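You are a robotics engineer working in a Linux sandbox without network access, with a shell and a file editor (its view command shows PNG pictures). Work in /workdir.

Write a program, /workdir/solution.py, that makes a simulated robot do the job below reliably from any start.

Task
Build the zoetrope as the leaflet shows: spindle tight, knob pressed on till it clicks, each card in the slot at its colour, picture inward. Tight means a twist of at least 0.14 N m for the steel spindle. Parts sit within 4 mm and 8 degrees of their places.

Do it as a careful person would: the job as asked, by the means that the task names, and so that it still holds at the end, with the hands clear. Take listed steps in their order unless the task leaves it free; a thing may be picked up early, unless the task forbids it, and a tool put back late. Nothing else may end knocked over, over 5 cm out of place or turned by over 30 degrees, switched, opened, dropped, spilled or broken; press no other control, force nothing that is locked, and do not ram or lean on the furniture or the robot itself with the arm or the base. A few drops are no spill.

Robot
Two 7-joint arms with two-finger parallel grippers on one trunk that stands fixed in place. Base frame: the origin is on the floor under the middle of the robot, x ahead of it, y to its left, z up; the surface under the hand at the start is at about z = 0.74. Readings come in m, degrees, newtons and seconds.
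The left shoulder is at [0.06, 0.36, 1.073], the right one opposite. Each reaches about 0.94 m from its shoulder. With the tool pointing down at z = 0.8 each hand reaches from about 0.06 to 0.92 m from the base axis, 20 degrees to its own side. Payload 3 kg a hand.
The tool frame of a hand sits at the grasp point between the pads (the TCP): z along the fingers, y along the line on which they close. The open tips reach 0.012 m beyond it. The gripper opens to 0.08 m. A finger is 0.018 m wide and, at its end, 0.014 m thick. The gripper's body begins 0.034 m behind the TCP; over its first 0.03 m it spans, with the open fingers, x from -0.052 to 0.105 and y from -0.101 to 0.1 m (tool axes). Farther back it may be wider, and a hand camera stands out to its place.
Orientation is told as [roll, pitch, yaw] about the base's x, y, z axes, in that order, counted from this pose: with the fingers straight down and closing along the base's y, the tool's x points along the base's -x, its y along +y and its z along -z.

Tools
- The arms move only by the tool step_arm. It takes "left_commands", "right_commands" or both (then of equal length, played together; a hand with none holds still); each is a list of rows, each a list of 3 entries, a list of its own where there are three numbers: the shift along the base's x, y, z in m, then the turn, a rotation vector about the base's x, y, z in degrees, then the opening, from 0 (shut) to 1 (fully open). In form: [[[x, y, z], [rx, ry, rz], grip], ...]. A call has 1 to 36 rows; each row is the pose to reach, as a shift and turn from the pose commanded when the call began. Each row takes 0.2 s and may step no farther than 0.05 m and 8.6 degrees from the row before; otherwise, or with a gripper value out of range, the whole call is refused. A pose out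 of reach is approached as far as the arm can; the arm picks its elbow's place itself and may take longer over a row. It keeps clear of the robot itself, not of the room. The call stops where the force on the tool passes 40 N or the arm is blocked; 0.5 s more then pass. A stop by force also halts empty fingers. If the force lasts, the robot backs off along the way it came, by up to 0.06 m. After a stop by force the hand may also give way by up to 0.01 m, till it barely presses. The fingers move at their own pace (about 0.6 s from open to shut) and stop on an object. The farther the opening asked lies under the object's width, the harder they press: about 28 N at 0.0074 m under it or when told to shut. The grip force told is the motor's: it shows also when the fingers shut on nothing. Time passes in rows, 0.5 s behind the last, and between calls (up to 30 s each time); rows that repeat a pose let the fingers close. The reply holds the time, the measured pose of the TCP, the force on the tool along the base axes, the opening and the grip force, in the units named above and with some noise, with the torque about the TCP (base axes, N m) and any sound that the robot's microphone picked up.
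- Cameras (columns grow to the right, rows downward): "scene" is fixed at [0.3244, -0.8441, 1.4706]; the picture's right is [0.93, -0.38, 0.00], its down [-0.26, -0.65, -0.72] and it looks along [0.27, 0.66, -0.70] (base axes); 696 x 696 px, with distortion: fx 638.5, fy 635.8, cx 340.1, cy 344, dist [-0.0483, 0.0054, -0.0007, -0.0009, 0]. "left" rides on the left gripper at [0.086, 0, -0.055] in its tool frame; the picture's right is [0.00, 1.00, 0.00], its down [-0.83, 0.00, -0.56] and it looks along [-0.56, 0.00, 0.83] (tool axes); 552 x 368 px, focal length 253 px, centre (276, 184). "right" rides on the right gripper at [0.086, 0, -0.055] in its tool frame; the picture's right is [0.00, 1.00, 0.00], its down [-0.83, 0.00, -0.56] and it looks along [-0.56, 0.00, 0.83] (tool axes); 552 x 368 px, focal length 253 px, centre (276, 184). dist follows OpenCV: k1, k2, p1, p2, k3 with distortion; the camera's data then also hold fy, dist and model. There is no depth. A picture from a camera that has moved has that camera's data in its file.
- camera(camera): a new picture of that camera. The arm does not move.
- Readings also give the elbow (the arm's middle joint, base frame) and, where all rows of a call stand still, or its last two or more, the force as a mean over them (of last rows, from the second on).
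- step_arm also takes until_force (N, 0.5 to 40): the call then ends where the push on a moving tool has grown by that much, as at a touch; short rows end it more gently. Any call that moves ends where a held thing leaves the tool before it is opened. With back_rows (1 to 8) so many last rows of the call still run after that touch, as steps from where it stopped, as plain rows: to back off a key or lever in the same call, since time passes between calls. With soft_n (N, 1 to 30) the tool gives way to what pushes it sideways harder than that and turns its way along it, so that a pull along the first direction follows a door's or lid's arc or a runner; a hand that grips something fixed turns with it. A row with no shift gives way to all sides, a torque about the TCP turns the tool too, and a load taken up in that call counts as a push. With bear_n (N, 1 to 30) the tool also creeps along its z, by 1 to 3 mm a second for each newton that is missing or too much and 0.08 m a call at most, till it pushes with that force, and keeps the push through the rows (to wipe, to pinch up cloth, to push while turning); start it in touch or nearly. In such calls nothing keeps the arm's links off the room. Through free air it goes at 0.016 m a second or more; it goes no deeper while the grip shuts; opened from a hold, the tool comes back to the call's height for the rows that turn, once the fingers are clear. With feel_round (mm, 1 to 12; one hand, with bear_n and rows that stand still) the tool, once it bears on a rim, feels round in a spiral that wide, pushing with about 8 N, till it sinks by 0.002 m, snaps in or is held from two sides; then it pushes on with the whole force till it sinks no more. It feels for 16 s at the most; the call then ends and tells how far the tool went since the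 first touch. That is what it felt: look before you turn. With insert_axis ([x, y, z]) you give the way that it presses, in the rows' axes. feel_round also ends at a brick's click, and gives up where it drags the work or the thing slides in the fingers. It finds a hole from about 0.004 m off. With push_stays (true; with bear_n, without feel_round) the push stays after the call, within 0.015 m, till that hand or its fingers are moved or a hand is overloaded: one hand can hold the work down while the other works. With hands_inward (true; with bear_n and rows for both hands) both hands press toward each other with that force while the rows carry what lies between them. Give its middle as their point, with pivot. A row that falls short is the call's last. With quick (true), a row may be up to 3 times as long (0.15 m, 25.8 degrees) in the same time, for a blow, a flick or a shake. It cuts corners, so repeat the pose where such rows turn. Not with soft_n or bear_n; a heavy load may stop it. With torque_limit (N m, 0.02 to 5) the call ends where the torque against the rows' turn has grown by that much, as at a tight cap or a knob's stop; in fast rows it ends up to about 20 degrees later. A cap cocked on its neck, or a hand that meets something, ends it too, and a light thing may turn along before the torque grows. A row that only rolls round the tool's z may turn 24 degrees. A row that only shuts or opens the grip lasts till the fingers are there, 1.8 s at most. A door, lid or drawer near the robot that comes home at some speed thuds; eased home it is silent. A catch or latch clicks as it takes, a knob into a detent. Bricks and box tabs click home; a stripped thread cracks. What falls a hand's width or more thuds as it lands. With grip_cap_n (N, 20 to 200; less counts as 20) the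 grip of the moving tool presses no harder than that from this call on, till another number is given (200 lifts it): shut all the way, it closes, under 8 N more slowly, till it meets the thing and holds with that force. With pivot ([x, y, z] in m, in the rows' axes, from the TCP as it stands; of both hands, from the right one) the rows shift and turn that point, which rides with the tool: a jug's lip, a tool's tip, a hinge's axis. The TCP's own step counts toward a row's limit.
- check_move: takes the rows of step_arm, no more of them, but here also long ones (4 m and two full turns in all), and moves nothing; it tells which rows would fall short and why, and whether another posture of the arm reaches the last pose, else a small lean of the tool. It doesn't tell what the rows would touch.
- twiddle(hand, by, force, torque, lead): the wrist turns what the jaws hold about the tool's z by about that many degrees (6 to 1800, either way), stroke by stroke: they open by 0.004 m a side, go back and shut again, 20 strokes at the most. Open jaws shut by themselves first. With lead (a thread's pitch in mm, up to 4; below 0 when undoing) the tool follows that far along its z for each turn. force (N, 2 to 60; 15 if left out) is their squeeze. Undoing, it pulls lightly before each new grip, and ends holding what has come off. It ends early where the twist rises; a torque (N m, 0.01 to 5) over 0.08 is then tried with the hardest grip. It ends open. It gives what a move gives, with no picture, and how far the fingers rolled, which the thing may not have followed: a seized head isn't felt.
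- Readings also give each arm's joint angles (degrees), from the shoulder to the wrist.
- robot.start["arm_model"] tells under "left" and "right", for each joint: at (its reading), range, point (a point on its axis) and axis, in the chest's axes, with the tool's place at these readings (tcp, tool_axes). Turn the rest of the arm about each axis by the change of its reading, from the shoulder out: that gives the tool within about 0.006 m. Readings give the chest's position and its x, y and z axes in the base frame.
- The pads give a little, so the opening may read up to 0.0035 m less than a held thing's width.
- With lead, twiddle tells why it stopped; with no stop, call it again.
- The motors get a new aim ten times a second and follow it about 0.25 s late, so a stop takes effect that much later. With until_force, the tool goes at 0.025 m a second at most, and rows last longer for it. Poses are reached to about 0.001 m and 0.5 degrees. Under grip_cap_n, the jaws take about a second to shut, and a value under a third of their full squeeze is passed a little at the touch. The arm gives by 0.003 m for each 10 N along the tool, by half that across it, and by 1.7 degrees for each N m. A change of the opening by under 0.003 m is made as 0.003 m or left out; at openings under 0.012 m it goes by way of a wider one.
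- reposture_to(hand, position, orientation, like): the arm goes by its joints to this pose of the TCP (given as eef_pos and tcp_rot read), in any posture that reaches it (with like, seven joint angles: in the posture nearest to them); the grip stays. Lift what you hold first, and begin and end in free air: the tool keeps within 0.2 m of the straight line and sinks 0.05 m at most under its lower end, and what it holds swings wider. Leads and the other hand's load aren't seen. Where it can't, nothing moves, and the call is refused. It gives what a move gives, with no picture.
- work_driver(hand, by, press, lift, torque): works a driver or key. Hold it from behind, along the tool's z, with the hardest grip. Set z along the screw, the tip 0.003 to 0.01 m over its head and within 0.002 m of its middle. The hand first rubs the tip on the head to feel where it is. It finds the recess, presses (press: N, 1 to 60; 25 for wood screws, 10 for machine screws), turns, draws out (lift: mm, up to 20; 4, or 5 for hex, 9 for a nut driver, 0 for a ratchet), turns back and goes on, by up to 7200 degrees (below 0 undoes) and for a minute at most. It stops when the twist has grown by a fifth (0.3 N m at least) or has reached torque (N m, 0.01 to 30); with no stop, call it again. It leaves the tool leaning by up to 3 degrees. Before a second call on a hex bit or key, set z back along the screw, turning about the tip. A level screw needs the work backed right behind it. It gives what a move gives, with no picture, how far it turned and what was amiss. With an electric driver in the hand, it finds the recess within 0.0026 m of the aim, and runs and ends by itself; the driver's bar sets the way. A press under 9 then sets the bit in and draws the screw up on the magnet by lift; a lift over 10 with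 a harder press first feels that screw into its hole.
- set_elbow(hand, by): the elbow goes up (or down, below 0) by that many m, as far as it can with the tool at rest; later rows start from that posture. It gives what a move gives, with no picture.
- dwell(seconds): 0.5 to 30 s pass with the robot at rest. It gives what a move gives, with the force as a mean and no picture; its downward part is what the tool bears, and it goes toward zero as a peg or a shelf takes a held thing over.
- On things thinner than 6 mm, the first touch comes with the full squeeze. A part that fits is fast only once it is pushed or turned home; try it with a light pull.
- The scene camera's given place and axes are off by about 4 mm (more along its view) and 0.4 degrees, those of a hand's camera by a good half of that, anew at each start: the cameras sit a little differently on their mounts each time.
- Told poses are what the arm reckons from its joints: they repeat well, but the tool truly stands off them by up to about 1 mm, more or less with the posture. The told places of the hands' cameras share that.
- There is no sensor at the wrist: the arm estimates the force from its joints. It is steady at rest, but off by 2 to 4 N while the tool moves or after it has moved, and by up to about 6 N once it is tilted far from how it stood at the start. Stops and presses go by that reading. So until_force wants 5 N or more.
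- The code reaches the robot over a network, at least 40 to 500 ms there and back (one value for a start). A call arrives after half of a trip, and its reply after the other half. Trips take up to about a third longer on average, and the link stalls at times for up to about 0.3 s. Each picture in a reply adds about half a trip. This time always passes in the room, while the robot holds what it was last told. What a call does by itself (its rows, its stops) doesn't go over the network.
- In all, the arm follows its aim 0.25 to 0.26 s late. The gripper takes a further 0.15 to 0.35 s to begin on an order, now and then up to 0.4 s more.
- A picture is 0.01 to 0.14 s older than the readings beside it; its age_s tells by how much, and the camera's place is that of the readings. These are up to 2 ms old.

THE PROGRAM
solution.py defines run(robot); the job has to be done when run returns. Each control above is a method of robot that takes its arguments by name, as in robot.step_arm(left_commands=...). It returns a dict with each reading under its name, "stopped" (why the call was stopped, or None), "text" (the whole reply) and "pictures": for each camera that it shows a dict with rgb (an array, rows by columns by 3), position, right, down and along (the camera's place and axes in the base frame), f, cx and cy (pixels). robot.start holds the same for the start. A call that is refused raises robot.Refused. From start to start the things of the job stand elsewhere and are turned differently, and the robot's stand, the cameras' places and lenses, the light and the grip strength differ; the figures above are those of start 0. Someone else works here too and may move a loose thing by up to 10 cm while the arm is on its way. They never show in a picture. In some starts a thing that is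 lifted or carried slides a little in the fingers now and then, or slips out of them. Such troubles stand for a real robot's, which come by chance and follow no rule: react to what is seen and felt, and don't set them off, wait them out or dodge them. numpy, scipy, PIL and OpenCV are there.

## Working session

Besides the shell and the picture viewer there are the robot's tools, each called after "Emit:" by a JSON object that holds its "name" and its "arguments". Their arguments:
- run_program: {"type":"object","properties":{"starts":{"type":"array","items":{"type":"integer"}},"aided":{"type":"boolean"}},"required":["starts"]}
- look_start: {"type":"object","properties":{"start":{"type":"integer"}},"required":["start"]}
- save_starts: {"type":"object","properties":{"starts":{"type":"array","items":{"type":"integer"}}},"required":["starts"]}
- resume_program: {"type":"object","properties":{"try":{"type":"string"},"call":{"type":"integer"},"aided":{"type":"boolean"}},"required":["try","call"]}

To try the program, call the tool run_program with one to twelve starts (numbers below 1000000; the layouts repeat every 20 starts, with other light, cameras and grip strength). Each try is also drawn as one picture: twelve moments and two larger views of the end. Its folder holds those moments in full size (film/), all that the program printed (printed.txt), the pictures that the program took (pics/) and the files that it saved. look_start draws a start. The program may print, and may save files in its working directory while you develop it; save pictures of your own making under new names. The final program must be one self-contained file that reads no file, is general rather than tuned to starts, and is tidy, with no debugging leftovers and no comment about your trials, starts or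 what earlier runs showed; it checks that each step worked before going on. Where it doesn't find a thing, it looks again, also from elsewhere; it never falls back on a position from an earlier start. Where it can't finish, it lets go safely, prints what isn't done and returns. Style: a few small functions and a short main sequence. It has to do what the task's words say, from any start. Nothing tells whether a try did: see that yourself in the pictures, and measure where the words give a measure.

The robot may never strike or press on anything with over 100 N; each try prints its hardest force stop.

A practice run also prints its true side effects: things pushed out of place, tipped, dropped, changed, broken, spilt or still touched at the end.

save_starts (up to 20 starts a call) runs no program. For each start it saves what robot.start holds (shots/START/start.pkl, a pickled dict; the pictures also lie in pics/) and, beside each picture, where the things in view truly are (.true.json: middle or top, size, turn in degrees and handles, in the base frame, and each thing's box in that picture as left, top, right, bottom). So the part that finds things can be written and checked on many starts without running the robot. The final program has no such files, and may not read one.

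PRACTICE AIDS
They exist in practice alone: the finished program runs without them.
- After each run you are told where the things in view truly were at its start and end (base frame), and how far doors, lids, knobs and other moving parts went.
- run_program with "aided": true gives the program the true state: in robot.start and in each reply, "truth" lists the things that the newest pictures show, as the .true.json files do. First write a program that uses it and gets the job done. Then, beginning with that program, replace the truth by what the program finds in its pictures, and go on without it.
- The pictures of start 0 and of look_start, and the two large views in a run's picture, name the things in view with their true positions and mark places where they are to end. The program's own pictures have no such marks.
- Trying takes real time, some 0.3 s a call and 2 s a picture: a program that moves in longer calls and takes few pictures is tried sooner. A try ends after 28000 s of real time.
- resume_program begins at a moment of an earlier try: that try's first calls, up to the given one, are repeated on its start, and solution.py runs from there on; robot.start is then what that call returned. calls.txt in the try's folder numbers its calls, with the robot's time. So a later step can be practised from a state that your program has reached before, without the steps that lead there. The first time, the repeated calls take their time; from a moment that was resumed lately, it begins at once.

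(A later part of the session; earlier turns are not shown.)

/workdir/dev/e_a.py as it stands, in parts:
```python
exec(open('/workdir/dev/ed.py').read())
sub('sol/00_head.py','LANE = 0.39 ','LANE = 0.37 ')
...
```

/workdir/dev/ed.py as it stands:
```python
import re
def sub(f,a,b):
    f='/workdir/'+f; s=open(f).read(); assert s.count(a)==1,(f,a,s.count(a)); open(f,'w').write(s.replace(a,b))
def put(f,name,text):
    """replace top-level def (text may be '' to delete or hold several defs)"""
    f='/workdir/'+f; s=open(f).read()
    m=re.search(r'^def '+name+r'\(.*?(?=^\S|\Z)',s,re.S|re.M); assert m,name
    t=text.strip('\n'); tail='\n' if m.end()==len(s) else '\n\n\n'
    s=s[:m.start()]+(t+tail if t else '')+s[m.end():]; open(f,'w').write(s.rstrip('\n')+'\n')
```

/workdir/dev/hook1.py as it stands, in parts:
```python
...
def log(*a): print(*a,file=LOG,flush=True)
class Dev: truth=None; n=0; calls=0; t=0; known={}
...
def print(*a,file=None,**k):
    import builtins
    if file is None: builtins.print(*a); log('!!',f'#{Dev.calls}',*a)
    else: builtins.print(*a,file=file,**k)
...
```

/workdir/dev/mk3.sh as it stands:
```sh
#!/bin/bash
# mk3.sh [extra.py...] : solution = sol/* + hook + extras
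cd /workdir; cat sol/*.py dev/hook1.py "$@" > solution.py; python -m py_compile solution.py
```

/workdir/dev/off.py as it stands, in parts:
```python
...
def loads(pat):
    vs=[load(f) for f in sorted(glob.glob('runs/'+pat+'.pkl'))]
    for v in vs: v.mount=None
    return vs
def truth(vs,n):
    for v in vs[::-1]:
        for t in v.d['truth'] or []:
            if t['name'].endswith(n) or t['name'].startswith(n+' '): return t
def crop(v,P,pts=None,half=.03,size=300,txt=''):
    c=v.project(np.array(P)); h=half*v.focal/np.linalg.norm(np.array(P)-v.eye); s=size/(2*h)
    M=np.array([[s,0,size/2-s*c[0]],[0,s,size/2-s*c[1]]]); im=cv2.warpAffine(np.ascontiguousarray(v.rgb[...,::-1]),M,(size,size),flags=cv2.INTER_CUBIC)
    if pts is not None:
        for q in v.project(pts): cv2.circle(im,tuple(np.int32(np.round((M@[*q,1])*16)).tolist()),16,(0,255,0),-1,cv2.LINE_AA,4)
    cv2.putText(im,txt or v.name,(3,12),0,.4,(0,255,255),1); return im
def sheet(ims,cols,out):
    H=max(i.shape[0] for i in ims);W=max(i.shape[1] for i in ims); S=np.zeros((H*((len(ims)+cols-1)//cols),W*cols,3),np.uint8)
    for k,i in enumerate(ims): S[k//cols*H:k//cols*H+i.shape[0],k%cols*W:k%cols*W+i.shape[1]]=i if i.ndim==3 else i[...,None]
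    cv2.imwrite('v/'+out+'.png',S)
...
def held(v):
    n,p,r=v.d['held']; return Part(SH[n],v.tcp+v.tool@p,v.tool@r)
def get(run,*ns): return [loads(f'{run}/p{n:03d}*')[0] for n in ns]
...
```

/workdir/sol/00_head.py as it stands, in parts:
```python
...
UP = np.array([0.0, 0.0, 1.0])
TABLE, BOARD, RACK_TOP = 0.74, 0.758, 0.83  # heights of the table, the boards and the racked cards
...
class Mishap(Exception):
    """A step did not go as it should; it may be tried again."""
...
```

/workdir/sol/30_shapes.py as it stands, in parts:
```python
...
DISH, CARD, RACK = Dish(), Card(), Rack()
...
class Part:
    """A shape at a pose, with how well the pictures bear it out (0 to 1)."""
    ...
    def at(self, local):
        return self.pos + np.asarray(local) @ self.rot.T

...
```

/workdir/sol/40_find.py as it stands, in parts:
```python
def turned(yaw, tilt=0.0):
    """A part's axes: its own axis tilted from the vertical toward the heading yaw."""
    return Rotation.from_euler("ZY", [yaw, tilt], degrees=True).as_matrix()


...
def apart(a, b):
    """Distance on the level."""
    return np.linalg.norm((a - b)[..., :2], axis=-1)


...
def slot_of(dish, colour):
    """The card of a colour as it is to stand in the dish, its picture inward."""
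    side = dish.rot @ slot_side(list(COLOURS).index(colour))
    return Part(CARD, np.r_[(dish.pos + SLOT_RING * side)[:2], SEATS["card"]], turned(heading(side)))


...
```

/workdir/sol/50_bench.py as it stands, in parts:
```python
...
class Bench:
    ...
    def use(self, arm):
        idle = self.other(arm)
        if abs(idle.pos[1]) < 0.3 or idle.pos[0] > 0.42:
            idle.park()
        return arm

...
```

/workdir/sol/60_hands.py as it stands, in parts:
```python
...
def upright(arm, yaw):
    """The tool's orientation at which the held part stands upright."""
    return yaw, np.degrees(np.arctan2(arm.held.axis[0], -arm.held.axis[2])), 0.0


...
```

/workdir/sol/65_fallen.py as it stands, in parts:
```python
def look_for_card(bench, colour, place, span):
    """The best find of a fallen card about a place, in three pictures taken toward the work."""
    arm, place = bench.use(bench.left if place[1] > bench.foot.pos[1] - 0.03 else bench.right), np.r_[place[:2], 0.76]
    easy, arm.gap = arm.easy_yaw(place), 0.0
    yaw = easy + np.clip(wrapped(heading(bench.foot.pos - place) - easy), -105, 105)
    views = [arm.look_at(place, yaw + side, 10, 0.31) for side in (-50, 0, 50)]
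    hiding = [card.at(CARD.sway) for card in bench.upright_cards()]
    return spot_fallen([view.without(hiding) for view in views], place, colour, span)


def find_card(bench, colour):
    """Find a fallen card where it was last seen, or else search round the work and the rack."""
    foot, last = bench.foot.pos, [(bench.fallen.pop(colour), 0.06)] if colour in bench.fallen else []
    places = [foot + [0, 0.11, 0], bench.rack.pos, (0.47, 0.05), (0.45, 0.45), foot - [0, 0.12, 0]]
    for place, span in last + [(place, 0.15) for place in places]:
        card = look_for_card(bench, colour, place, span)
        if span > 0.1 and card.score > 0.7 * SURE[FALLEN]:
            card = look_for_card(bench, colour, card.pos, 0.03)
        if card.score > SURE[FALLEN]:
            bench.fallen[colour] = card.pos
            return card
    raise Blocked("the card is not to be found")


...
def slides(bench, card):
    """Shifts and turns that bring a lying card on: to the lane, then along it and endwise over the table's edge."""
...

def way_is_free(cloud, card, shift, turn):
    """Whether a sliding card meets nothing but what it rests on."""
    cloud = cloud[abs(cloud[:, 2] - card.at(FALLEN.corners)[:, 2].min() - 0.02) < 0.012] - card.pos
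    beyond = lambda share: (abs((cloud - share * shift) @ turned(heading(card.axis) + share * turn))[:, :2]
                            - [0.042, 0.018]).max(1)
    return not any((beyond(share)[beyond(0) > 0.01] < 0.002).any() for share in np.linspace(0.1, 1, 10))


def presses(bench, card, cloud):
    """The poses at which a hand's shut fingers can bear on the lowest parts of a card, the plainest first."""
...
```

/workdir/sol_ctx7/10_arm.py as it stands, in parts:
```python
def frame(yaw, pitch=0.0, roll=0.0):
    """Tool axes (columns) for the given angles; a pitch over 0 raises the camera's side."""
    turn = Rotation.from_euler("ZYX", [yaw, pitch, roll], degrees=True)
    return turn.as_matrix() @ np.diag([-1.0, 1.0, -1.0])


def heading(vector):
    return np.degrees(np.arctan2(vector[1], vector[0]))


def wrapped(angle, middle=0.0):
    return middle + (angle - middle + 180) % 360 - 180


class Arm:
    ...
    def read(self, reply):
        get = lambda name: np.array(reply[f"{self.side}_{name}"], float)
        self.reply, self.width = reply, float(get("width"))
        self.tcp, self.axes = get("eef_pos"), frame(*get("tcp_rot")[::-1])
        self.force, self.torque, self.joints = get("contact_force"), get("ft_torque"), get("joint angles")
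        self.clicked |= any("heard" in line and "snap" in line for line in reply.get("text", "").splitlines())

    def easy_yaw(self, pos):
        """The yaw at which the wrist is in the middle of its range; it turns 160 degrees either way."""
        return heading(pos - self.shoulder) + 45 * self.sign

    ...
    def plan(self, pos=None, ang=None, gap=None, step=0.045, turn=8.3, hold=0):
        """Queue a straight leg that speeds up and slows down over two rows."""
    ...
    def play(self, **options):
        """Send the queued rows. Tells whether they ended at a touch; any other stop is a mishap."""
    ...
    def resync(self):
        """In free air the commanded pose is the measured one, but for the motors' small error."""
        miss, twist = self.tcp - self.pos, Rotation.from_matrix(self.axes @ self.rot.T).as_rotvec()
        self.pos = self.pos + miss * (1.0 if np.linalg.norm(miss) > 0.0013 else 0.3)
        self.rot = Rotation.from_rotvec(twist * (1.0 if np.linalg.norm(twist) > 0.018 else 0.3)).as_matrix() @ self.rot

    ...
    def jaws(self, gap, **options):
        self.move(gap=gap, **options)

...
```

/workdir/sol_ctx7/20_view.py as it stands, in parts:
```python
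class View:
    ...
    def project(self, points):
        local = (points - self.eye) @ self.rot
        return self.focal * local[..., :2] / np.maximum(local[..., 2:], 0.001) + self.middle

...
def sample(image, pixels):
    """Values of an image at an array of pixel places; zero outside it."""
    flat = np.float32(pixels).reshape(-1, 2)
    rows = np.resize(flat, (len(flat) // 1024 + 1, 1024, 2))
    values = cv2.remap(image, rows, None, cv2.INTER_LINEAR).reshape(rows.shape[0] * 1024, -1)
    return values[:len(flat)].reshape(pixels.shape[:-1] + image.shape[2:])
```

View /workdir/v/a.png

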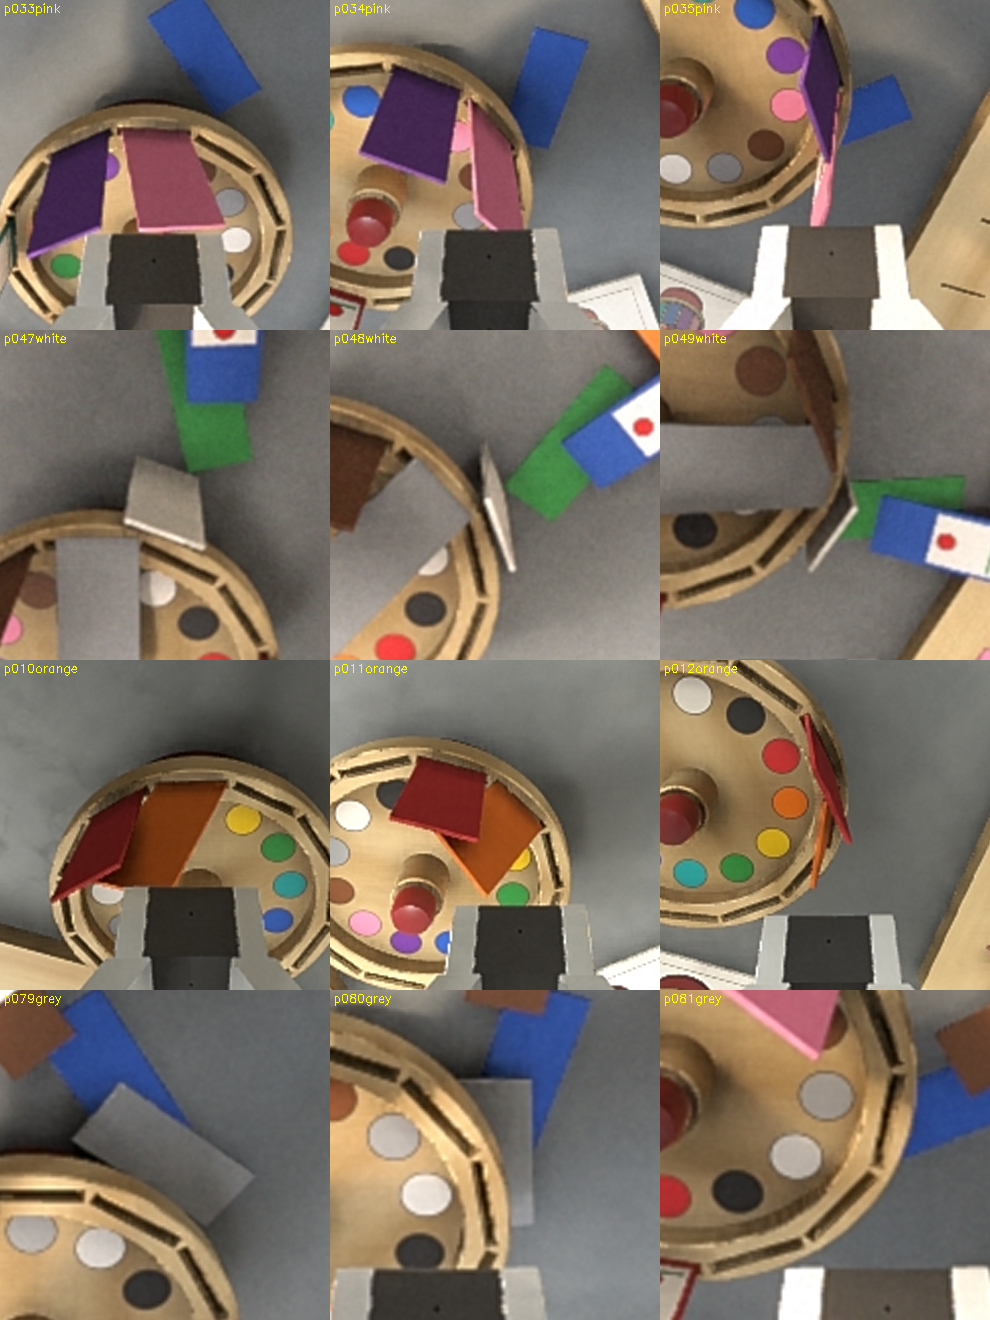

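```bash
cd /workdir; python - <<'EOF'
exec(open('/workdir/dev/ed.py').read())
put('sol/65_fallen.py','way_is_free','''
def way_is_free(cloud, card, shift, turn):
    """Whether nothing new comes to stand out over a card as it slides."""
    def over(share, margin):
        x, y, z = ((cloud - card.pos - share * shift) @ turned(share * turn) @ card.rot).T
        return (abs(x * np.sign(card.rot[2, 0]) - 0.015) < 0.012) & (abs(y) < 0.018 + margin) & (abs(z) < 0.042 + margin)

    return not any((over(share, 0.002) & ~over(0, 0.01)).any() for share in np.linspace(0.1, 1, 10))
''')
sub('sol/65_fallen.py','''    arm, place = bench.use(bench.left if place[1] > bench.foot.pos[1] - 0.03 else bench.right), np.r_[place[:2], 0.76]
''','''    arm = bench.use(bench.left if place[1] > bench.foot.pos[1] - 0.03 else bench.right)
''')
sub('sol/65_fallen.py','''    places = [foot + [0, 0.11, 0], bench.rack.pos, (0.47, 0.05), (0.45, 0.45), foot - [0, 0.12, 0]]
    for place, span in last + [(place, 0.15) for place in places]:''','''    places = [foot[:2] + [0, 0.11], bench.rack.pos[:2], (0.47, 0.05), (0.45, 0.45), foot[:2] - [0, 0.12]]
    for place, span in last + [(np.r_[place, BOARD], 0.15) for place in places]:''')
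EOF
python dev/t20.py 2>&1 | grep -A2 "start19 blue"
cat > dev/x6.py <<'EOF'

# practice harness: let some cards fall during the carry, then go on as the program does
DROPS={9:{'orange':.1,'teal':.55,'grey':.7},19:{'red':.3,'green':.45,'purple':.93,'black':.5},4:{'orange':.93,'blue':.15,'pink':.33,'white':.8}}
_fetch_card=fetch_card
def fetch_card(b,colour):
    arm=_fetch_card(b,colour); share=DROPS.get(Dev.start,{}).pop(colour,None)
    if share is None: return arm
    slot=slot_of(b.dish,colour); yaw=wrapped(heading(slot.rot[:, 0]) - 90 * np.sign(arm.held.rot[1, 0]), arm.easy_yaw(slot.pos))
    ang=np.array(upright(arm,yaw)); pos=slot.pos+.035*UP-frame(*ang)@arm.held.pos
    arm.plan([*arm.pos[:2],.98]).plan([*pos[:2],.98],ang).plan(pos,hold=1)
    n=len(arm.queue); k=int(2+share*(n-5))
    arm.queue=[(p,a,g if i<k else .013) for i,(p,a,g) in enumerate(arm.queue)][:k+4]
    arm.play(); arm.held=None; arm.resync(); arm.jaws(0.0); log('DROP',colour,k,n,arm.tcp)
    raise Mishap('test drop')
EOF
dev/mk3.sh dev/x6.py
```

```text
038_start19 blue [0.6045 0.1838 0.7567] s0.61 h105 az0.27 r0.175 106
   drag left [0.612 0.158 0.761] [-110.    0.    0.] [-0.07  0.    0.  ] 0
038_start19 pink [0.7001 0.2535 0.7621] s0.59 h-0 az0.06 r0.269 90
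```

Emit:
{"name": "resume_program", "arguments": {"try": "031_start9", "call": 249, "aided": true}}

```text
start 9: the program ran to its end; ended at 2791 s after 989 calls; force stops 0; side effects: none; picture: runs/040_start9/film.png
truly, at the start (base frame, m): zoetrope foot middle [0.644, 0.07, 0.757], turned -85.0 degrees; brass bearing ring middle [0.721, -0.144, 0.763], turned 94.0 degrees; red zoetrope card middle [0.51, 0.435, 0.788], turned -81.0 degrees; orange zoetrope card middle [0.596, 0.303, 0.788], turned -81.0 degrees; yellow zoetrope card middle [0.716, 0.394, 0.788], turned -81.0 degrees; green zoetrope card middle [0.575, 0.445, 0.788], turned -81.0 degrees; teal zoetrope card middle [0.662, 0.313, 0.788], turned -81.0 degrees; blue zoetrope card middle [0.52, 0.364, 0.788], turned -81.0 degrees; purple zoetrope card middle [0.64, 0.455, 0.788], turned -81.0 degrees; pink zoetrope card middle [0.727, 0.323, 0.788], turned -81.0 degrees; brown zoetrope card middle [0.586, 0.374, 0.788], turned -81.0 degrees; grey zoetrope card middle [0.705, 0.465, 0.788], turned -81.0 degrees; white zoetrope card middle [0.531, 0.293, 0.788], turned -81.0 degrees; black zoetrope card middle [0.651, 0.384, 0.788], turned -81.0 degrees; slotted zoetrope dish middle [0.654, -0.259, 0.773], turned -89.0 degrees; steel spindle middle [0.521, -0.106, 0.751], turned -32.0 degrees
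truly, at the end (base frame, m): zoetrope foot middle [0.63, 0.016, 0.757], turned -94.0 degrees; red zoetrope card middle [0.649, 0.09, 0.845], turned -15.0 degrees; orange zoetrope card middle [0.454, 0.289, 0.751], turned -90.0 degrees; yellow zoetrope card middle [0.703, 0.035, 0.845], turned -75.0 degrees; green zoetrope card middle [0.703, -0.004, 0.845], turned -105.0 degrees; teal zoetrope card middle [0.687, -0.042, 0.845], turned -135.0 degrees; blue zoetrope card middle [0.651, -0.064, 0.845], turned -165.0 degrees; purple zoetrope card middle [0.608, -0.063, 0.845], turned 165.0 degrees; pink zoetrope card middle [0.572, -0.042, 0.845], turned 135.0 degrees; brown zoetrope card middle [0.55, -0.006, 0.845], turned 105.0 degrees; grey zoetrope card middle [0.555, 0.036, 0.845], turned 75.0 degrees; white zoetrope card middle [0.572, 0.073, 0.845], turned 45.0 degrees; black zoetrope card middle [0.609, 0.092, 0.845], turned 15.0 degrees; slotted zoetrope dish middle [0.63, 0.016, 0.813], turned -15.0 degrees; spindle knob middle [0.63, 0.016, 0.838], turned 173.0 degrees; zoetrope card board middle [0.625, 0.38, 0.749], turned -81.0 degrees
orange: test drop
orange: the orange card is not in its slot
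orange: the fallen card is not to be got at
teal: test drop
teal: the teal card is not in its slot
teal: the right arm stopped in row 3 (right hand): the held thing left the tool; the commanded pose is now the measured one
teal: the teal card is not in its slot
teal: the fingers missed the card
teal: the teal card is not in its slot
teal: the fingers find no card
teal: the teal card is not in its slot
teal: the right arm stopped in row 7 (right hand): the arm was blocked; the commanded pose is now the measured one
grey: test drop
grey: the grey card is not in its slot
orange: the card is not to be found
orange: the card is not to be found
Not done: orange
```

```bash
cd /workdir; awk '/== orange/,/== yellow/' runs/040_start9/log.txt | grep -v "pic \|swing" | cut -c1-190 | head -60
```

```text
== orange #268 t539.5 real58
   #273 p4 shut_on card [0.5976 0.3021 0.83  ] s0.00 err[-0.4 -0.9 -0. ] tilt0 w0.0019 ang[-81.   0.   0.] held[-0.3  0.  -5.5]
      text 276 ['heard: thud'] thud
DROP orange 3 21 [0.6022 0.2764 0.9802]
!! #277 orange: test drop
!! #283 orange: the orange card is not in its slot
   #291 p12 survey_cards whi0 blu1 bro4 gre5 tea6 bla7 pur8 pin9 yel10 gre11 rack [0.6178 0.3785 0.758 ] 0.74
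   #305 p17 look_for_card [0.64 0.18] 0.15 [0.6298 0.3069 0.7834] s0.48 h9 az0.56 nz-0.83 err[-0.2 -0.1  1.4] tilt55
   #311 p20 look_for_card [0.63 0.31] 0.03 [0.6329 0.3052 0.7782] s0.48 h4 az0.44 nz-0.89 err[ 2.9 -1.8 -3.8] tilt55
!! #311 orange: the fallen card is not to be got at
== yellow #311 t626.9 real168
== orange #1066 t2406.6 real2748
   #1074 p234 survey_cards  rack [0.6185 0.3787 0.758 ] 0.82
   #1088 p239 look_for_card [0.63 0.31] 0.06 [0.6377 0.3091 0.7614] s0.75 h8 az-0.01 nz-1.00 err[-0.3  0.1  2.4] tilt90
   #1093 p239 drag left [0.6377 0.3091 0.7734] [-50.   0.   0.] [-0.22  0.    0.  ] 0
   #1099 p242 look_for_card [0.42 0.31] 0.06 [0.4873 0.3026 0.7616] s0.51 h-1 az0.02 nz-1.00 err[-0.7  0.6  2.6] tilt90
   #1103 p242 drag left [0.4873 0.3026 0.7736] [-53.   0.   0.] [-0.1126 -0.065   0.    ] 0
   #1109 p245 look_for_card [0.37 0.24] 0.06 [0.375  0.2399 0.7632] s0.00 h160 az1.00 nz0.05 err[-94.  -52.1   9.2] tilt73
   #1115 p248 look_for_card [0.63 0.13] 0.15 [0.6727 0.0241 0.7624] s0.23 h5 az0.55 nz-0.82 err[ 203.7 -267.9    8.4] tilt73
   #1122 p251 look_for_card [0.67 0.02] 0.03 [0.6996 0.0417 0.8452] s0.10 h-2 az0.86 nz-0.51 err[ 230.6 -250.3   91.2] tilt73
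   #1128 p254 look_for_card [0.62 0.38] 0.15 [0.4686 0.2915 0.7568] s0.37 h-1 az0.29 nz-0.96 err[-0.4 -0.5  2.8] tilt73
   #1134 p257 look_for_card [0.47 0.29] 0.03 [0.4682 0.2914 0.7564] s0.50 h179 az-0.27 nz-0.96 err[-0.8 -0.6  2.4] tilt73
   #1138 p257 drag left [0.4413 0.2919 0.7607] [-55.   0.   0.] [-0.0966 -0.0259  0.    ] 0
   #1144 p260 look_for_card [0.37 0.27] 0.06 [0.3756 0.2652 0.7598] s0.00 h-8 az0.99 nz-0.10 err[-78.4 -23.8   8.8] tilt77
   #1150 p263 look_for_card [0.63 0.13] 0.15 [0.6785 0.0335 0.7791] s0.25 h-1 az0.58 nz-0.81 err[ 224.5 -255.5   28.1] tilt77
   #1156 p266 look_for_card [0.68 0.03] 0.03 [0.6568 0.064  0.774 ] s0.17 h63 az0.86 nz-0.50 err[ 202.8 -225.    23. ] tilt77
   #1162 p269 look_for_card [0.62 0.38] 0.15 [0.4853 0.3032 0.782 ] s0.03 h89 az0.88 nz-0.30 err[31.3 14.2 31. ] tilt77
   #1168 p272 look_for_card [0.47 0.05] 0.15 [0.6188 0.0401 0.8048] s0.11 h-2 az0.93 nz-0.16 err[ 164.8 -248.9   53.8] tilt77
   #1174 p275 look_for_card [0.45 0.45] 0.15 [0.4535 0.4486 0.7491] s-0.04 h82 az0.97 nz-0.07 err[ -0.5 159.6  -1.9] tilt77
   #1180 p278 look_for_card [ 0.63 -0.1 ] 0.15 [ 0.583  -0.0327  0.7893] s0.07 h-175 az0.97 nz-0.12 err[ 129.  -321.7   38.3] tilt77
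!! #1180 orange: the card is not to be found
== orange #1180 t2667.7 real3164
   #1190 p282 survey_cards  rack [0.6186 0.3788 0.758 ] 0.83
   #1204 p287 look_for_card [0.63 0.13] 0.15 [0.678  0.034  0.7786] s0.23 h1 az0.58 nz-0.81 err[ 224.  -255.    27.6] tilt77
   #1210 p290 look_for_card [0.68 0.03] 0.03 [0.6626 0.049  0.8028] s0.13 h-102 az1.00 nz-0.04 err[ 208.6 -240.    51.8] tilt77
   #1216 p293 look_for_card [0.62 0.38] 0.15 [0.6189 0.3786 0.758 ] s0.00 h150 az1.00 nz0.02 err[164.9  89.6   7. ] tilt77
   #1222 p296 look_for_card [0.47 0.05] 0.15 [0.5604 0.0388 0.8468] s0.12 h-42 az0.94 nz-0.06 err[ 106.4 -250.2   95.8] tilt77
   #1228 p299 look_for_card [0.45 0.45] 0.15 [0.4552 0.4555 0.7545] s0.04 h-101 az0.94 nz0.04 err[  1.2 166.5   3.5] tilt77
   #1234 p302 look_for_card [ 0.63 -0.1 ] 0.15 [ 0.5815 -0.0316  0.785 ] s0.09 h-170 az0.96 nz0.17 err[ 127.5 -320.6   34. ] tilt77
!! #1234 orange: the card is not to be found
!! #1238 Not done: orange
end 2790.9 1238 3365.5605669021606
```

```bash
cd /workdir; awk '/== teal/,/== blue/' runs/040_start9/log.txt | grep -v "pic \|swing" | cut -c1-200 | head -90
```

```text
== teal #345 t690.5 real283
   #350 p29 shut_on card [0.6629 0.3118 0.83  ] s0.00 err[-0.1 -1.2 -0. ] tilt0 w0.0019 ang[-81.   0.   0.] held[-0.1  0.  -5.4]
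      text 353 ['heard: thud'] thud
DROP teal 10 21 [0.633  0.1873 0.9805]
!! #354 teal: test drop
!! #360 teal: the teal card is not in its slot
   #368 p37 survey_cards whi0 blu1 bro4 bla7 pur8 pin9 gre11 rack [0.6178 0.3784 0.758 ] 0.75
   #382 p42 look_for_card [0.64 0.18] 0.15 [0.6176 0.178  0.7436] s0.68 h61 az0.00 nz-1.00 err[-0.4 -1.   2.6] tilt90
   #388 p45 look_for_card [0.62 0.18] 0.03 [0.6176 0.1779 0.7437] s0.69 h61 az0.01 nz-1.00 err[-0.4 -1.1  2.7] tilt90
   #391 p45 shove_work True
   #405 p50 look_for_card [0.62 0.18] 0.06 [0.6177 0.178  0.7438] s0.77 h-119 az-0.01 nz-1.00 err[-0.3 -1.   2.8] tilt90
   #410 p50 drag left [0.6177 0.178  0.7558] [-63.   0.   0.] [-0.2125 -0.0569  0.    ] 0
   #424 p55 look_for_card [0.41 0.12] 0.06 [0.4247 0.1253 0.7434] s0.48 h59 az0.01 nz-1.00 err[-0.3 -0.7  2.4] tilt90
   #428 p55 drag left [0.4247 0.1253 0.7554] [-78.   0.   0.] [-0.0495  0.0495  0.    ] 0
   #434 p58 look_for_card [0.38 0.17] 0.06 [0.3833 0.1672 0.7432] s0.52 h-120 az-0.01 nz-1.00 err[-0.7 -0.8  2.2] tilt90
   #438 p60 find_edge [0.37   0.6979 0.74  ] 0.0 s0.85
   #443 p60 drag left [0.3833 0.1672 0.7552] [-76.   0.   0.] [-0.0057  0.2199 -0.    ] 30
   #449 p63 look_for_card [0.38 0.39] 0.06 [0.3863 0.3674 0.7438] s0.50 h79 az0.01 nz-1.00 err[-0.7 -0.6  2.8] tilt90
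   #454 p63 drag left [0.3863 0.3674 0.7558] [-44.   0.   0.] [-0.0113  0.2197 -0.    ] 11
   #460 p66 look_for_card [0.38 0.59] 0.06 [0.3796 0.5712 0.7439] s0.54 h88 az0.01 nz-1.00 err[-0.4 -0.8  2.9] tilt90
   #464 p66 drag left [0.3796 0.5712 0.7559] [-12.   0.   0.] [-0.0096  0.1137 -0.    ] 2
   #470 p69 look_for_card [0.37 0.68] 0.06 [0.3759 0.6669 0.7436] s0.54 h89 az0.00 nz-1.00 err[-0.1 -0.1  2.6] tilt90
   #474 p69 drag left [0.3759 0.6669 0.7556] [-1.  0.  0.] [-0.0059  0.018  -0.    ] 1
   #480 p72 look_for_card [0.37 0.68] 0.06 [0.3712 0.683  0.7439] s0.56 h90 az0.00 nz-1.00 err[0.2 0.  2.9] tilt90
   #484 p72 shut_on card [0.3713 0.725  0.741 ] s0.00 err[-0.8 -1.   0. ] tilt90 w0.0019 ang[ -0.   0. -90.] held[ 0.3  0.  -6.1]
   #490 p74 picture_depth 0.028400374301089895 s0.62
   #490 p74 show_card card [0.4995 0.1199 0.9232] s0.00 err[-0.1 -1.1  1.2] tilt180[0.0006 0.     0.0761]
   #501 p74 shut_on card [ 0.4996 -0.0554  1.0414] s0.00 err[0.1 1.6 0.3] tilt90 w0.0019 ang[ 0.  0. 90.] held[-0.1  0.  -5.8]
      text 508 ['heard: thud'] thud
      STOP 508 stopped in row 3 (right hand): the held thing left the tool; the commanded pose is now the measured one
!! #508 teal: the right arm stopped in row 3 (right hand): the held thing left the tool; the commanded pose is now the measured one
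!! #514 teal: the teal card is not in its slot
   #524 p81 survey_cards whi0 blu1 bro4 bla7 pur8 pin9 gre11 rack [0.6181 0.3786 0.758 ] 0.73
   #538 p86 look_for_card [0.63 0.13] 0.15 [0.6125 0.0564 0.8367] s0.16 h-95 az0.84 nz-0.54 err[118.5 210.4  77.7] tilt90
   #544 p89 look_for_card [0.62 0.38] 0.15 [0.6155 0.3806 0.7598] s0.00 h39 az1.00 nz-0.04 err[121.5 534.6   0.8] tilt90
   #550 p92 look_for_card [0.47 0.05] 0.15 [ 0.4468 -0.0725  0.8448] s0.17 h108 az0.88 nz-0.23 err[-47.2  81.5  85.8] tilt90
   #556 p95 look_for_card [0.45 0.45] 0.15 [0.4545 0.4473 0.7524] s-0.02 h85 az0.97 nz-0.06 err[-39.5 601.3  -6.6] tilt90
   #562 p98 look_for_card [ 0.63 -0.1 ] 0.15 [ 0.4936 -0.1544  0.7613] s0.65 h91 az0.02 nz-1.00 err[-0.4 -0.4  2.3] tilt90
   #568 p101 look_for_card [ 0.49 -0.15] 0.03 [ 0.4935 -0.1544  0.7613] s0.67 h91 az0.01 nz-1.00 err[-0.5 -0.4  2.3] tilt90
   #572 p101 drag right [ 0.4935 -0.1544  0.7733] [70.  0.  0.] [-0.1256 -0.0336  0.    ] 0
   #578 p104 look_for_card [ 0.37 -0.19] 0.06 [ 0.3844 -0.1535  0.8491] s0.45 h-163 az0.93 nz-0.34 err[-75.6   9.5  98.1] tilt90
!! #584 teal: the fingers missed the card
!! #592 teal: the teal card is not in its slot
   #600 p111 survey_cards whi0 blu1 bro4 bla7 pur8 pin9 gre11 rack [0.6177 0.3785 0.758 ] 0.77
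   #612 p116 look_for_card [ 0.38 -0.15] 0.06 [ 0.4584 -0.1637  0.7537] s0.63 h-89 az-0.01 nz-0.85 err[-1.6 -0.7  2.7] tilt90
!! #614 teal: the fingers find no card
!! #622 teal: the teal card is not in its slot
   #632 p123 survey_cards whi0 blu1 bro4 bla7 pur8 pin9 gre11 rack [0.6177 0.3784 0.758 ] 0.76
   #640 p126 look_for_card [ 0.37 -0.21] 0.06 [ 0.4531 -0.1645  0.7441] s0.65 h91 az0.02 nz-1.00 err[-0.9 -0.5  3.1] tilt90
   #644 p126 drag right [ 0.4531 -0.1645  0.7561] [-4.  0.  0.] [-0.0866 -0.05    0.    ] 0
   #650 p129 look_for_card [ 0.37 -0.21] 0.06 [ 0.379  -0.2072  0.7437] s0.67 h90 az0.02 nz-1.00 err[-1.  -1.2  2.7] tilt90
   #655 p129 drag right [ 0.379  -0.2072  0.7557] [71.  0.  0.] [-0.0022  0.22   -0.    ] -0
   #667 p134 look_for_card [0.38 0.01] 0.06 [ 0.3803 -0.009   0.7435] s0.52 h92 az0.01 nz-1.00 err[-0.7 -1.   2.5] tilt90
   #674 p134 drag right [ 0.3803 -0.009   0.7555] [93.  0.  0.] [-0.0033  0.22   -0.    ] -2
   #682 p137 look_for_card [0.38 0.21] 0.06 [0.3791 0.1796 0.7435] s0.52 h-90 az-0.01 nz-1.00 err[-0.9 -0.4  2.5] tilt90
   #687 p137 drag left [0.3791 0.1796 0.7555] [-74.   0.   0.] [-0.004  0.22  -0.   ] -0
   #693 p140 look_for_card [0.38 0.4 ] 0.06 [0.38   0.3774 0.7438] s0.54 h92 az0.01 nz-1.00 err[-0.  -0.6  2.8] tilt90
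   #698 p140 drag left [0.38   0.3774 0.7558] [-42.   0.   0.] [-0.0071  0.2199 -0.    ] -2
   #704 p143 look_for_card [0.37 0.6 ] 0.06 [0.376  0.5777 0.7437] s0.52 h-91 az-0.01 nz-1.00 err[-0.  -0.3  2.7] tilt90
   #708 p143 drag left [0.376  0.5777 0.7557] [-10.   0.   0.] [-0.006   0.1072 -0.    ] 1
   #714 p146 look_for_card [0.37 0.68] 0.06 [0.3738 0.6705 0.7438] s0.56 h89 az0.00 nz-1.00 err[-0.2 -0.5  2.8] tilt90
   #718 p146 drag left [0.3738 0.6705 0.7558] [-0.  0.  0.] [-0.0038  0.0143 -0.    ] 1
   #724 p149 look_for_card [0.37 0.68] 0.06 [0.371  0.6847 0.744 ] s0.54 h-90 az-0.01 nz-1.00 err[-0.  -0.3  3. ] tilt90
   #728 p149 shut_on card [0.371  0.7267 0.741 ] s0.00 err[-0.  -0.3  0. ] tilt90 w0.0019 ang[  0.   0. -90.] held[ 0.   0.  -5.9]
   #734 p151 picture_depth 0.02639461432012256 s0.64
   #734 p151 show_card card [0.5001 0.1195 0.9227] s0.00 err[-0.6 -0.5  0.7] tilt180[ 0.0001 -0.      0.0771]
   #745 p151 shut_on card [ 0.5007 -0.0564  1.0403] s0.00 err[-0.1  0.6  0.3] tilt90 w0.0019 ang[ 0.  0. 90.] held[-0.5  0.  -6.3]
   #756 p153 picture_depth 0.026072723330670816 s0.65
   #756 p153 show_card card [ 0.5005 -0.1199  0.9233] s0.00 err[-0.1  0.1  0.3] tilt0[ 0.0006 -0.      0.0771]
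      text 760 ['the right wrist leant on something, up to 27 N'] None
      STOP 760 stopped in row 7 (right hand): the arm was blocked; the commanded pose is now the measured one
!! #760 teal: the right arm stopped in row 7 (right hand): the arm was blocked; the commanded pose is now the measured one
   #766 p155 picture_depth None s0.66
   #774 p157 picture_depth 0.044754126867881855 s0.63
   #774 p157 show_card card [ 0.4996 -0.1195  1.0073] s0.00 err[-0.3  0.5  0.3] tilt0[-0.0004  0.     -0.0074]
   #778 p158 watch_base dish [0.63   0.0152 0.798 ] s0.55 err[ 1.  -0.8  0. ] tilt0
   #781 p158 lower card [0.6201 0.0939 0.8875] s0.00 err[ 0.1 -0.1  0.5] tilt0 above0.5 F[ 1.6 -0.7 -0.4]
== blue #786 t1754.8 real1643
```

```bash
cd /workdir; awk '$1>=745 && $1<=762' runs/040_start9/calls.txt | cut -c1-170; grep "swing 7[456]" runs/040_start9/log.txt; awk '/== grey/,/== white/' runs/040_start9/log.txt | grep -v "pic \|swing" | cut -c1-170 | head -40
cat > dev/t21.py <<'EOF'
exec(open('/workdir/dev/off.py').read())
ims=[]
for n in (74,151,153,155,157):
    v=get('040_start9',n)[0]; t=truth([v],'teal'); ims+=[crop(v,t['centre'],None,.07,300,v.name[:10])]
sheet(ims,5,'a')
EOF
python dev/t21.py
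```

```text
745 1667.1 s step_arm
746 1668.6 s step_arm
747 1670.2 s step_arm
748 1672.0 s step_arm
749 1673.2 s step_arm
750 1676.3 s reposture_to
751 1679.7 s reposture_to
752 1681.1 s step_arm
753 1684.5 s step_arm
754 1684.8 s camera
755 1686.7 s step_arm
756 1687.0 s camera
757 1688.7 s step_arm
758 1692.1 s reposture_to
759 1697.2 s step_arm
760 1699.3 s step_arm
761 1704.8 s step_arm
762 1707.1 s step_arm
      swing 741 r [ 0.38 -0.38  0.99] [ -3 -36   0 165   0  50  -4] park
      swing 742 r [ 0.5  -0.19  1.04] [-24   4  19 141  85  92 -55] hand_over
      swing 750 l [0.38 0.38 0.99] [ -4 -35   0 165   0  50  -4] park
      swing 751 r [ 0.55 -0.12  1.04] [  8   2  18 121   0  57  26] hand_over
      swing 758 l [0.38 0.38 0.99] [ -4 -35   0 165   0  50  -4] park
      swing 768 l [0.38 0.38 0.99] [ -4 -35   0 165   0  50  -4] park
== grey #856 t1883.1 real1867
   #861 p176 shut_on card [0.705  0.4641 0.83  ] s0.00 err[-1.  -0.9 -0. ] tilt1 w0.0019 ang[-81.   0.   0.] held[ 0.5 -0.  -5.7]
      text 864 ['heard: thud'] thud
DROP grey 13 21 [0.6122 0.1031 0.9801]
!! #865 grey: test drop
!! #871 grey: the grey card is not in its slot
   #879 p184 survey_cards whi0 bla7 rack [0.6184 0.3788 0.758 ] 0.78
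   #893 p189 look_for_card [0.63 0.13] 0.15 [0.6255 0.1364 0.7434] s0.60 h93 az0.02 nz-1.00 err[-0.5 -0.6  2.4] tilt90
   #899 p192 look_for_card [0.63 0.14] 0.03 [0.6256 0.1366 0.7439] s0.59 h93 az0.03 nz-1.00 err[-0.4 -0.4  2.9] tilt90
   #904 p192 drag left [0.6241 0.1646 0.7566] [-64.   0.   0.] [-0.22  0.    0.  ] 0
   #918 p197 look_for_card [0.41 0.14] 0.06 [0.4167 0.1389 0.7428] s0.38 h94 az0.01 nz-1.00 err[-0.3 -1.1  1.8] tilt90
   #922 p197 drag left [0.4167 0.1389 0.7548] [-77.   0.   0.] [-0.0495  0.0495  0.    ] 0
   #928 p200 look_for_card [0.37 0.19] 0.06 [0.374  0.182  0.7433] s0.40 h-86 az-0.01 nz-1.00 err[-1.  -1.   2.3] tilt90
   #933 p200 drag left [0.374  0.182  0.7553] [-75.   0.   0.] [-0.0018  0.22   -0.    ] -4
   #939 p203 look_for_card [0.37 0.4 ] 0.06 [0.3766 0.38   0.7436] s0.37 h-87 az-0.01 nz-1.00 err[-0.4 -1.   2.6] tilt90
   #944 p203 drag left [0.3766 0.38   0.7556] [-41.   0.   0.] [-0.0047  0.2199 -0.    ] -3
   #950 p206 look_for_card [0.37 0.6 ] 0.06 [0.3754 0.5821 0.7433] s0.38 h-90 az-0.01 nz-1.00 err[-0.6 -0.9  2.3] tilt90
   #954 p206 drag left [0.3754 0.5821 0.7553] [-10.   0.   0.] [-0.0054  0.1027 -0.    ] 0
   #960 p209 look_for_card [0.37 0.68] 0.06 [0.3725 0.6718 0.7442] s0.38 h89 az0.01 nz-1.00 err[-0.5 -0.2  3.2] tilt90
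   #964 p209 drag left [0.3725 0.6718 0.7562] [-0.  0.  0.] [-0.0025  0.0131 -0.    ] 1
   #972 p212 look_for_card [0.37 0.68] 0.06 [0.3707 0.6834 0.7438] s0.40 h-90 az-0.01 nz-1.00 err[-0.3 -0.6  2.8] tilt90
   #976 p212 shut_on card [0.3709 0.7254 0.741 ] s0.00 err[-0.3 -0.6  0. ] tilt90 w0.0019 ang[ -0.   0. -90.] held[ 0.4  0.  -5.7]
   #982 p214 picture_depth None s0.54
   #990 p216 picture_depth 0.039999006942781655 s0.55
   #990 p216 show_card card [0.5    0.1199 0.9227] s0.00 err[-0.1 -1.1  0.7] tilt180[-0.     -0.      0.0771]
      SLIDE 993 grey zoe [-0.   0.5  2.2] tilt 104 z 1.0338 free go
   #1000 p216 shut_on card [ 0.5001 -0.0571  1.0394] s0.00 err[0.3 2.9 0.5] tilt91 w0.0019 ang[ 0.  0. 90.] held[-0.5  0.  -6.2]
   #1011 p218 picture_depth None s0.61
   #1019 p220 picture_depth 0.04526454720943906 s0.61
   #1019 p220 show_card card [ 0.5001 -0.1195  1.0086] s0.00 err[ 0.1 -0.5 -0.4] tilt0[-0.0001  0.     -0.0089]
   #1023 p221 watch_base dish [0.6303 0.0156 0.798 ] s0.60 err[ 0.3 -0.4  0. ] tilt0
   #1026 p221 lower card [0.6096 0.092  0.8872] s0.00 err[0.6 0.1 0.2] tilt0 above0.2 F[ 1.3  0.5 -1.6]
== white #1031 t2341.8 real2606
```

View /workdir/v/a.png

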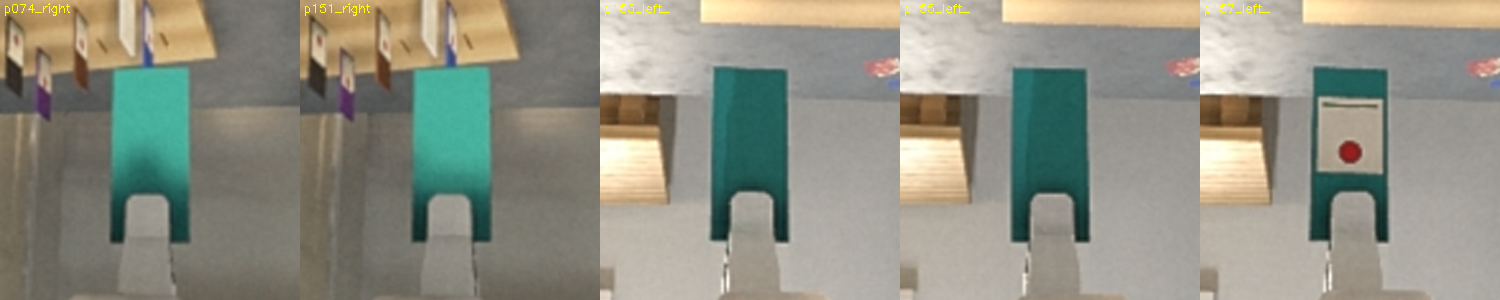

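```bash
cd /workdir; cat > dev/t21.py <<'EOF'
exec(open('/workdir/dev/off.py').read())
vs=loads('031_start9/p*_unrack'); ims=[]
def rect(card,v):
    y,z=np.meshgrid(np.linspace(.02,-.02,80),np.linspace(.002,-.086,176))
    return sample(np.float32(v.rgb[...,::-1]),v.project(card.at(np.stack([0*y,y,z],-1)))).astype(np.uint8)
for v in vs[::2][:12]:
    cs=[t for t in v.d['truth'] if t['name'].endswith(' card')]; t=min(cs,key=lambda t:apart(np.array(t['centre']),v.tcp+[.055,0,0]))
    c=Part(CARD,np.array(t['centre'])+.042*UP,turned(t['yaw']+90)); ims.append(rect(c,v))
for n in (214,216,218,220):
    v=get('040_start9',n)[0]; t=truth([v],'grey'); ims.append(rect(Part(CARD,np.array(t['centre'])+.042*UP,turned(90 if n<217 else -90)),v))
sheet(ims,16,'a'); print(vs[0].name,len(vs))
EOF
python dev/t21.py; python - <<'EOF'
import cv2
im=cv2.imread('/workdir/runs/040_start9/film.png'); print(im.shape)
EOF
```

```text
p057_left_unrack 24
(1000, 1280, 3)
```

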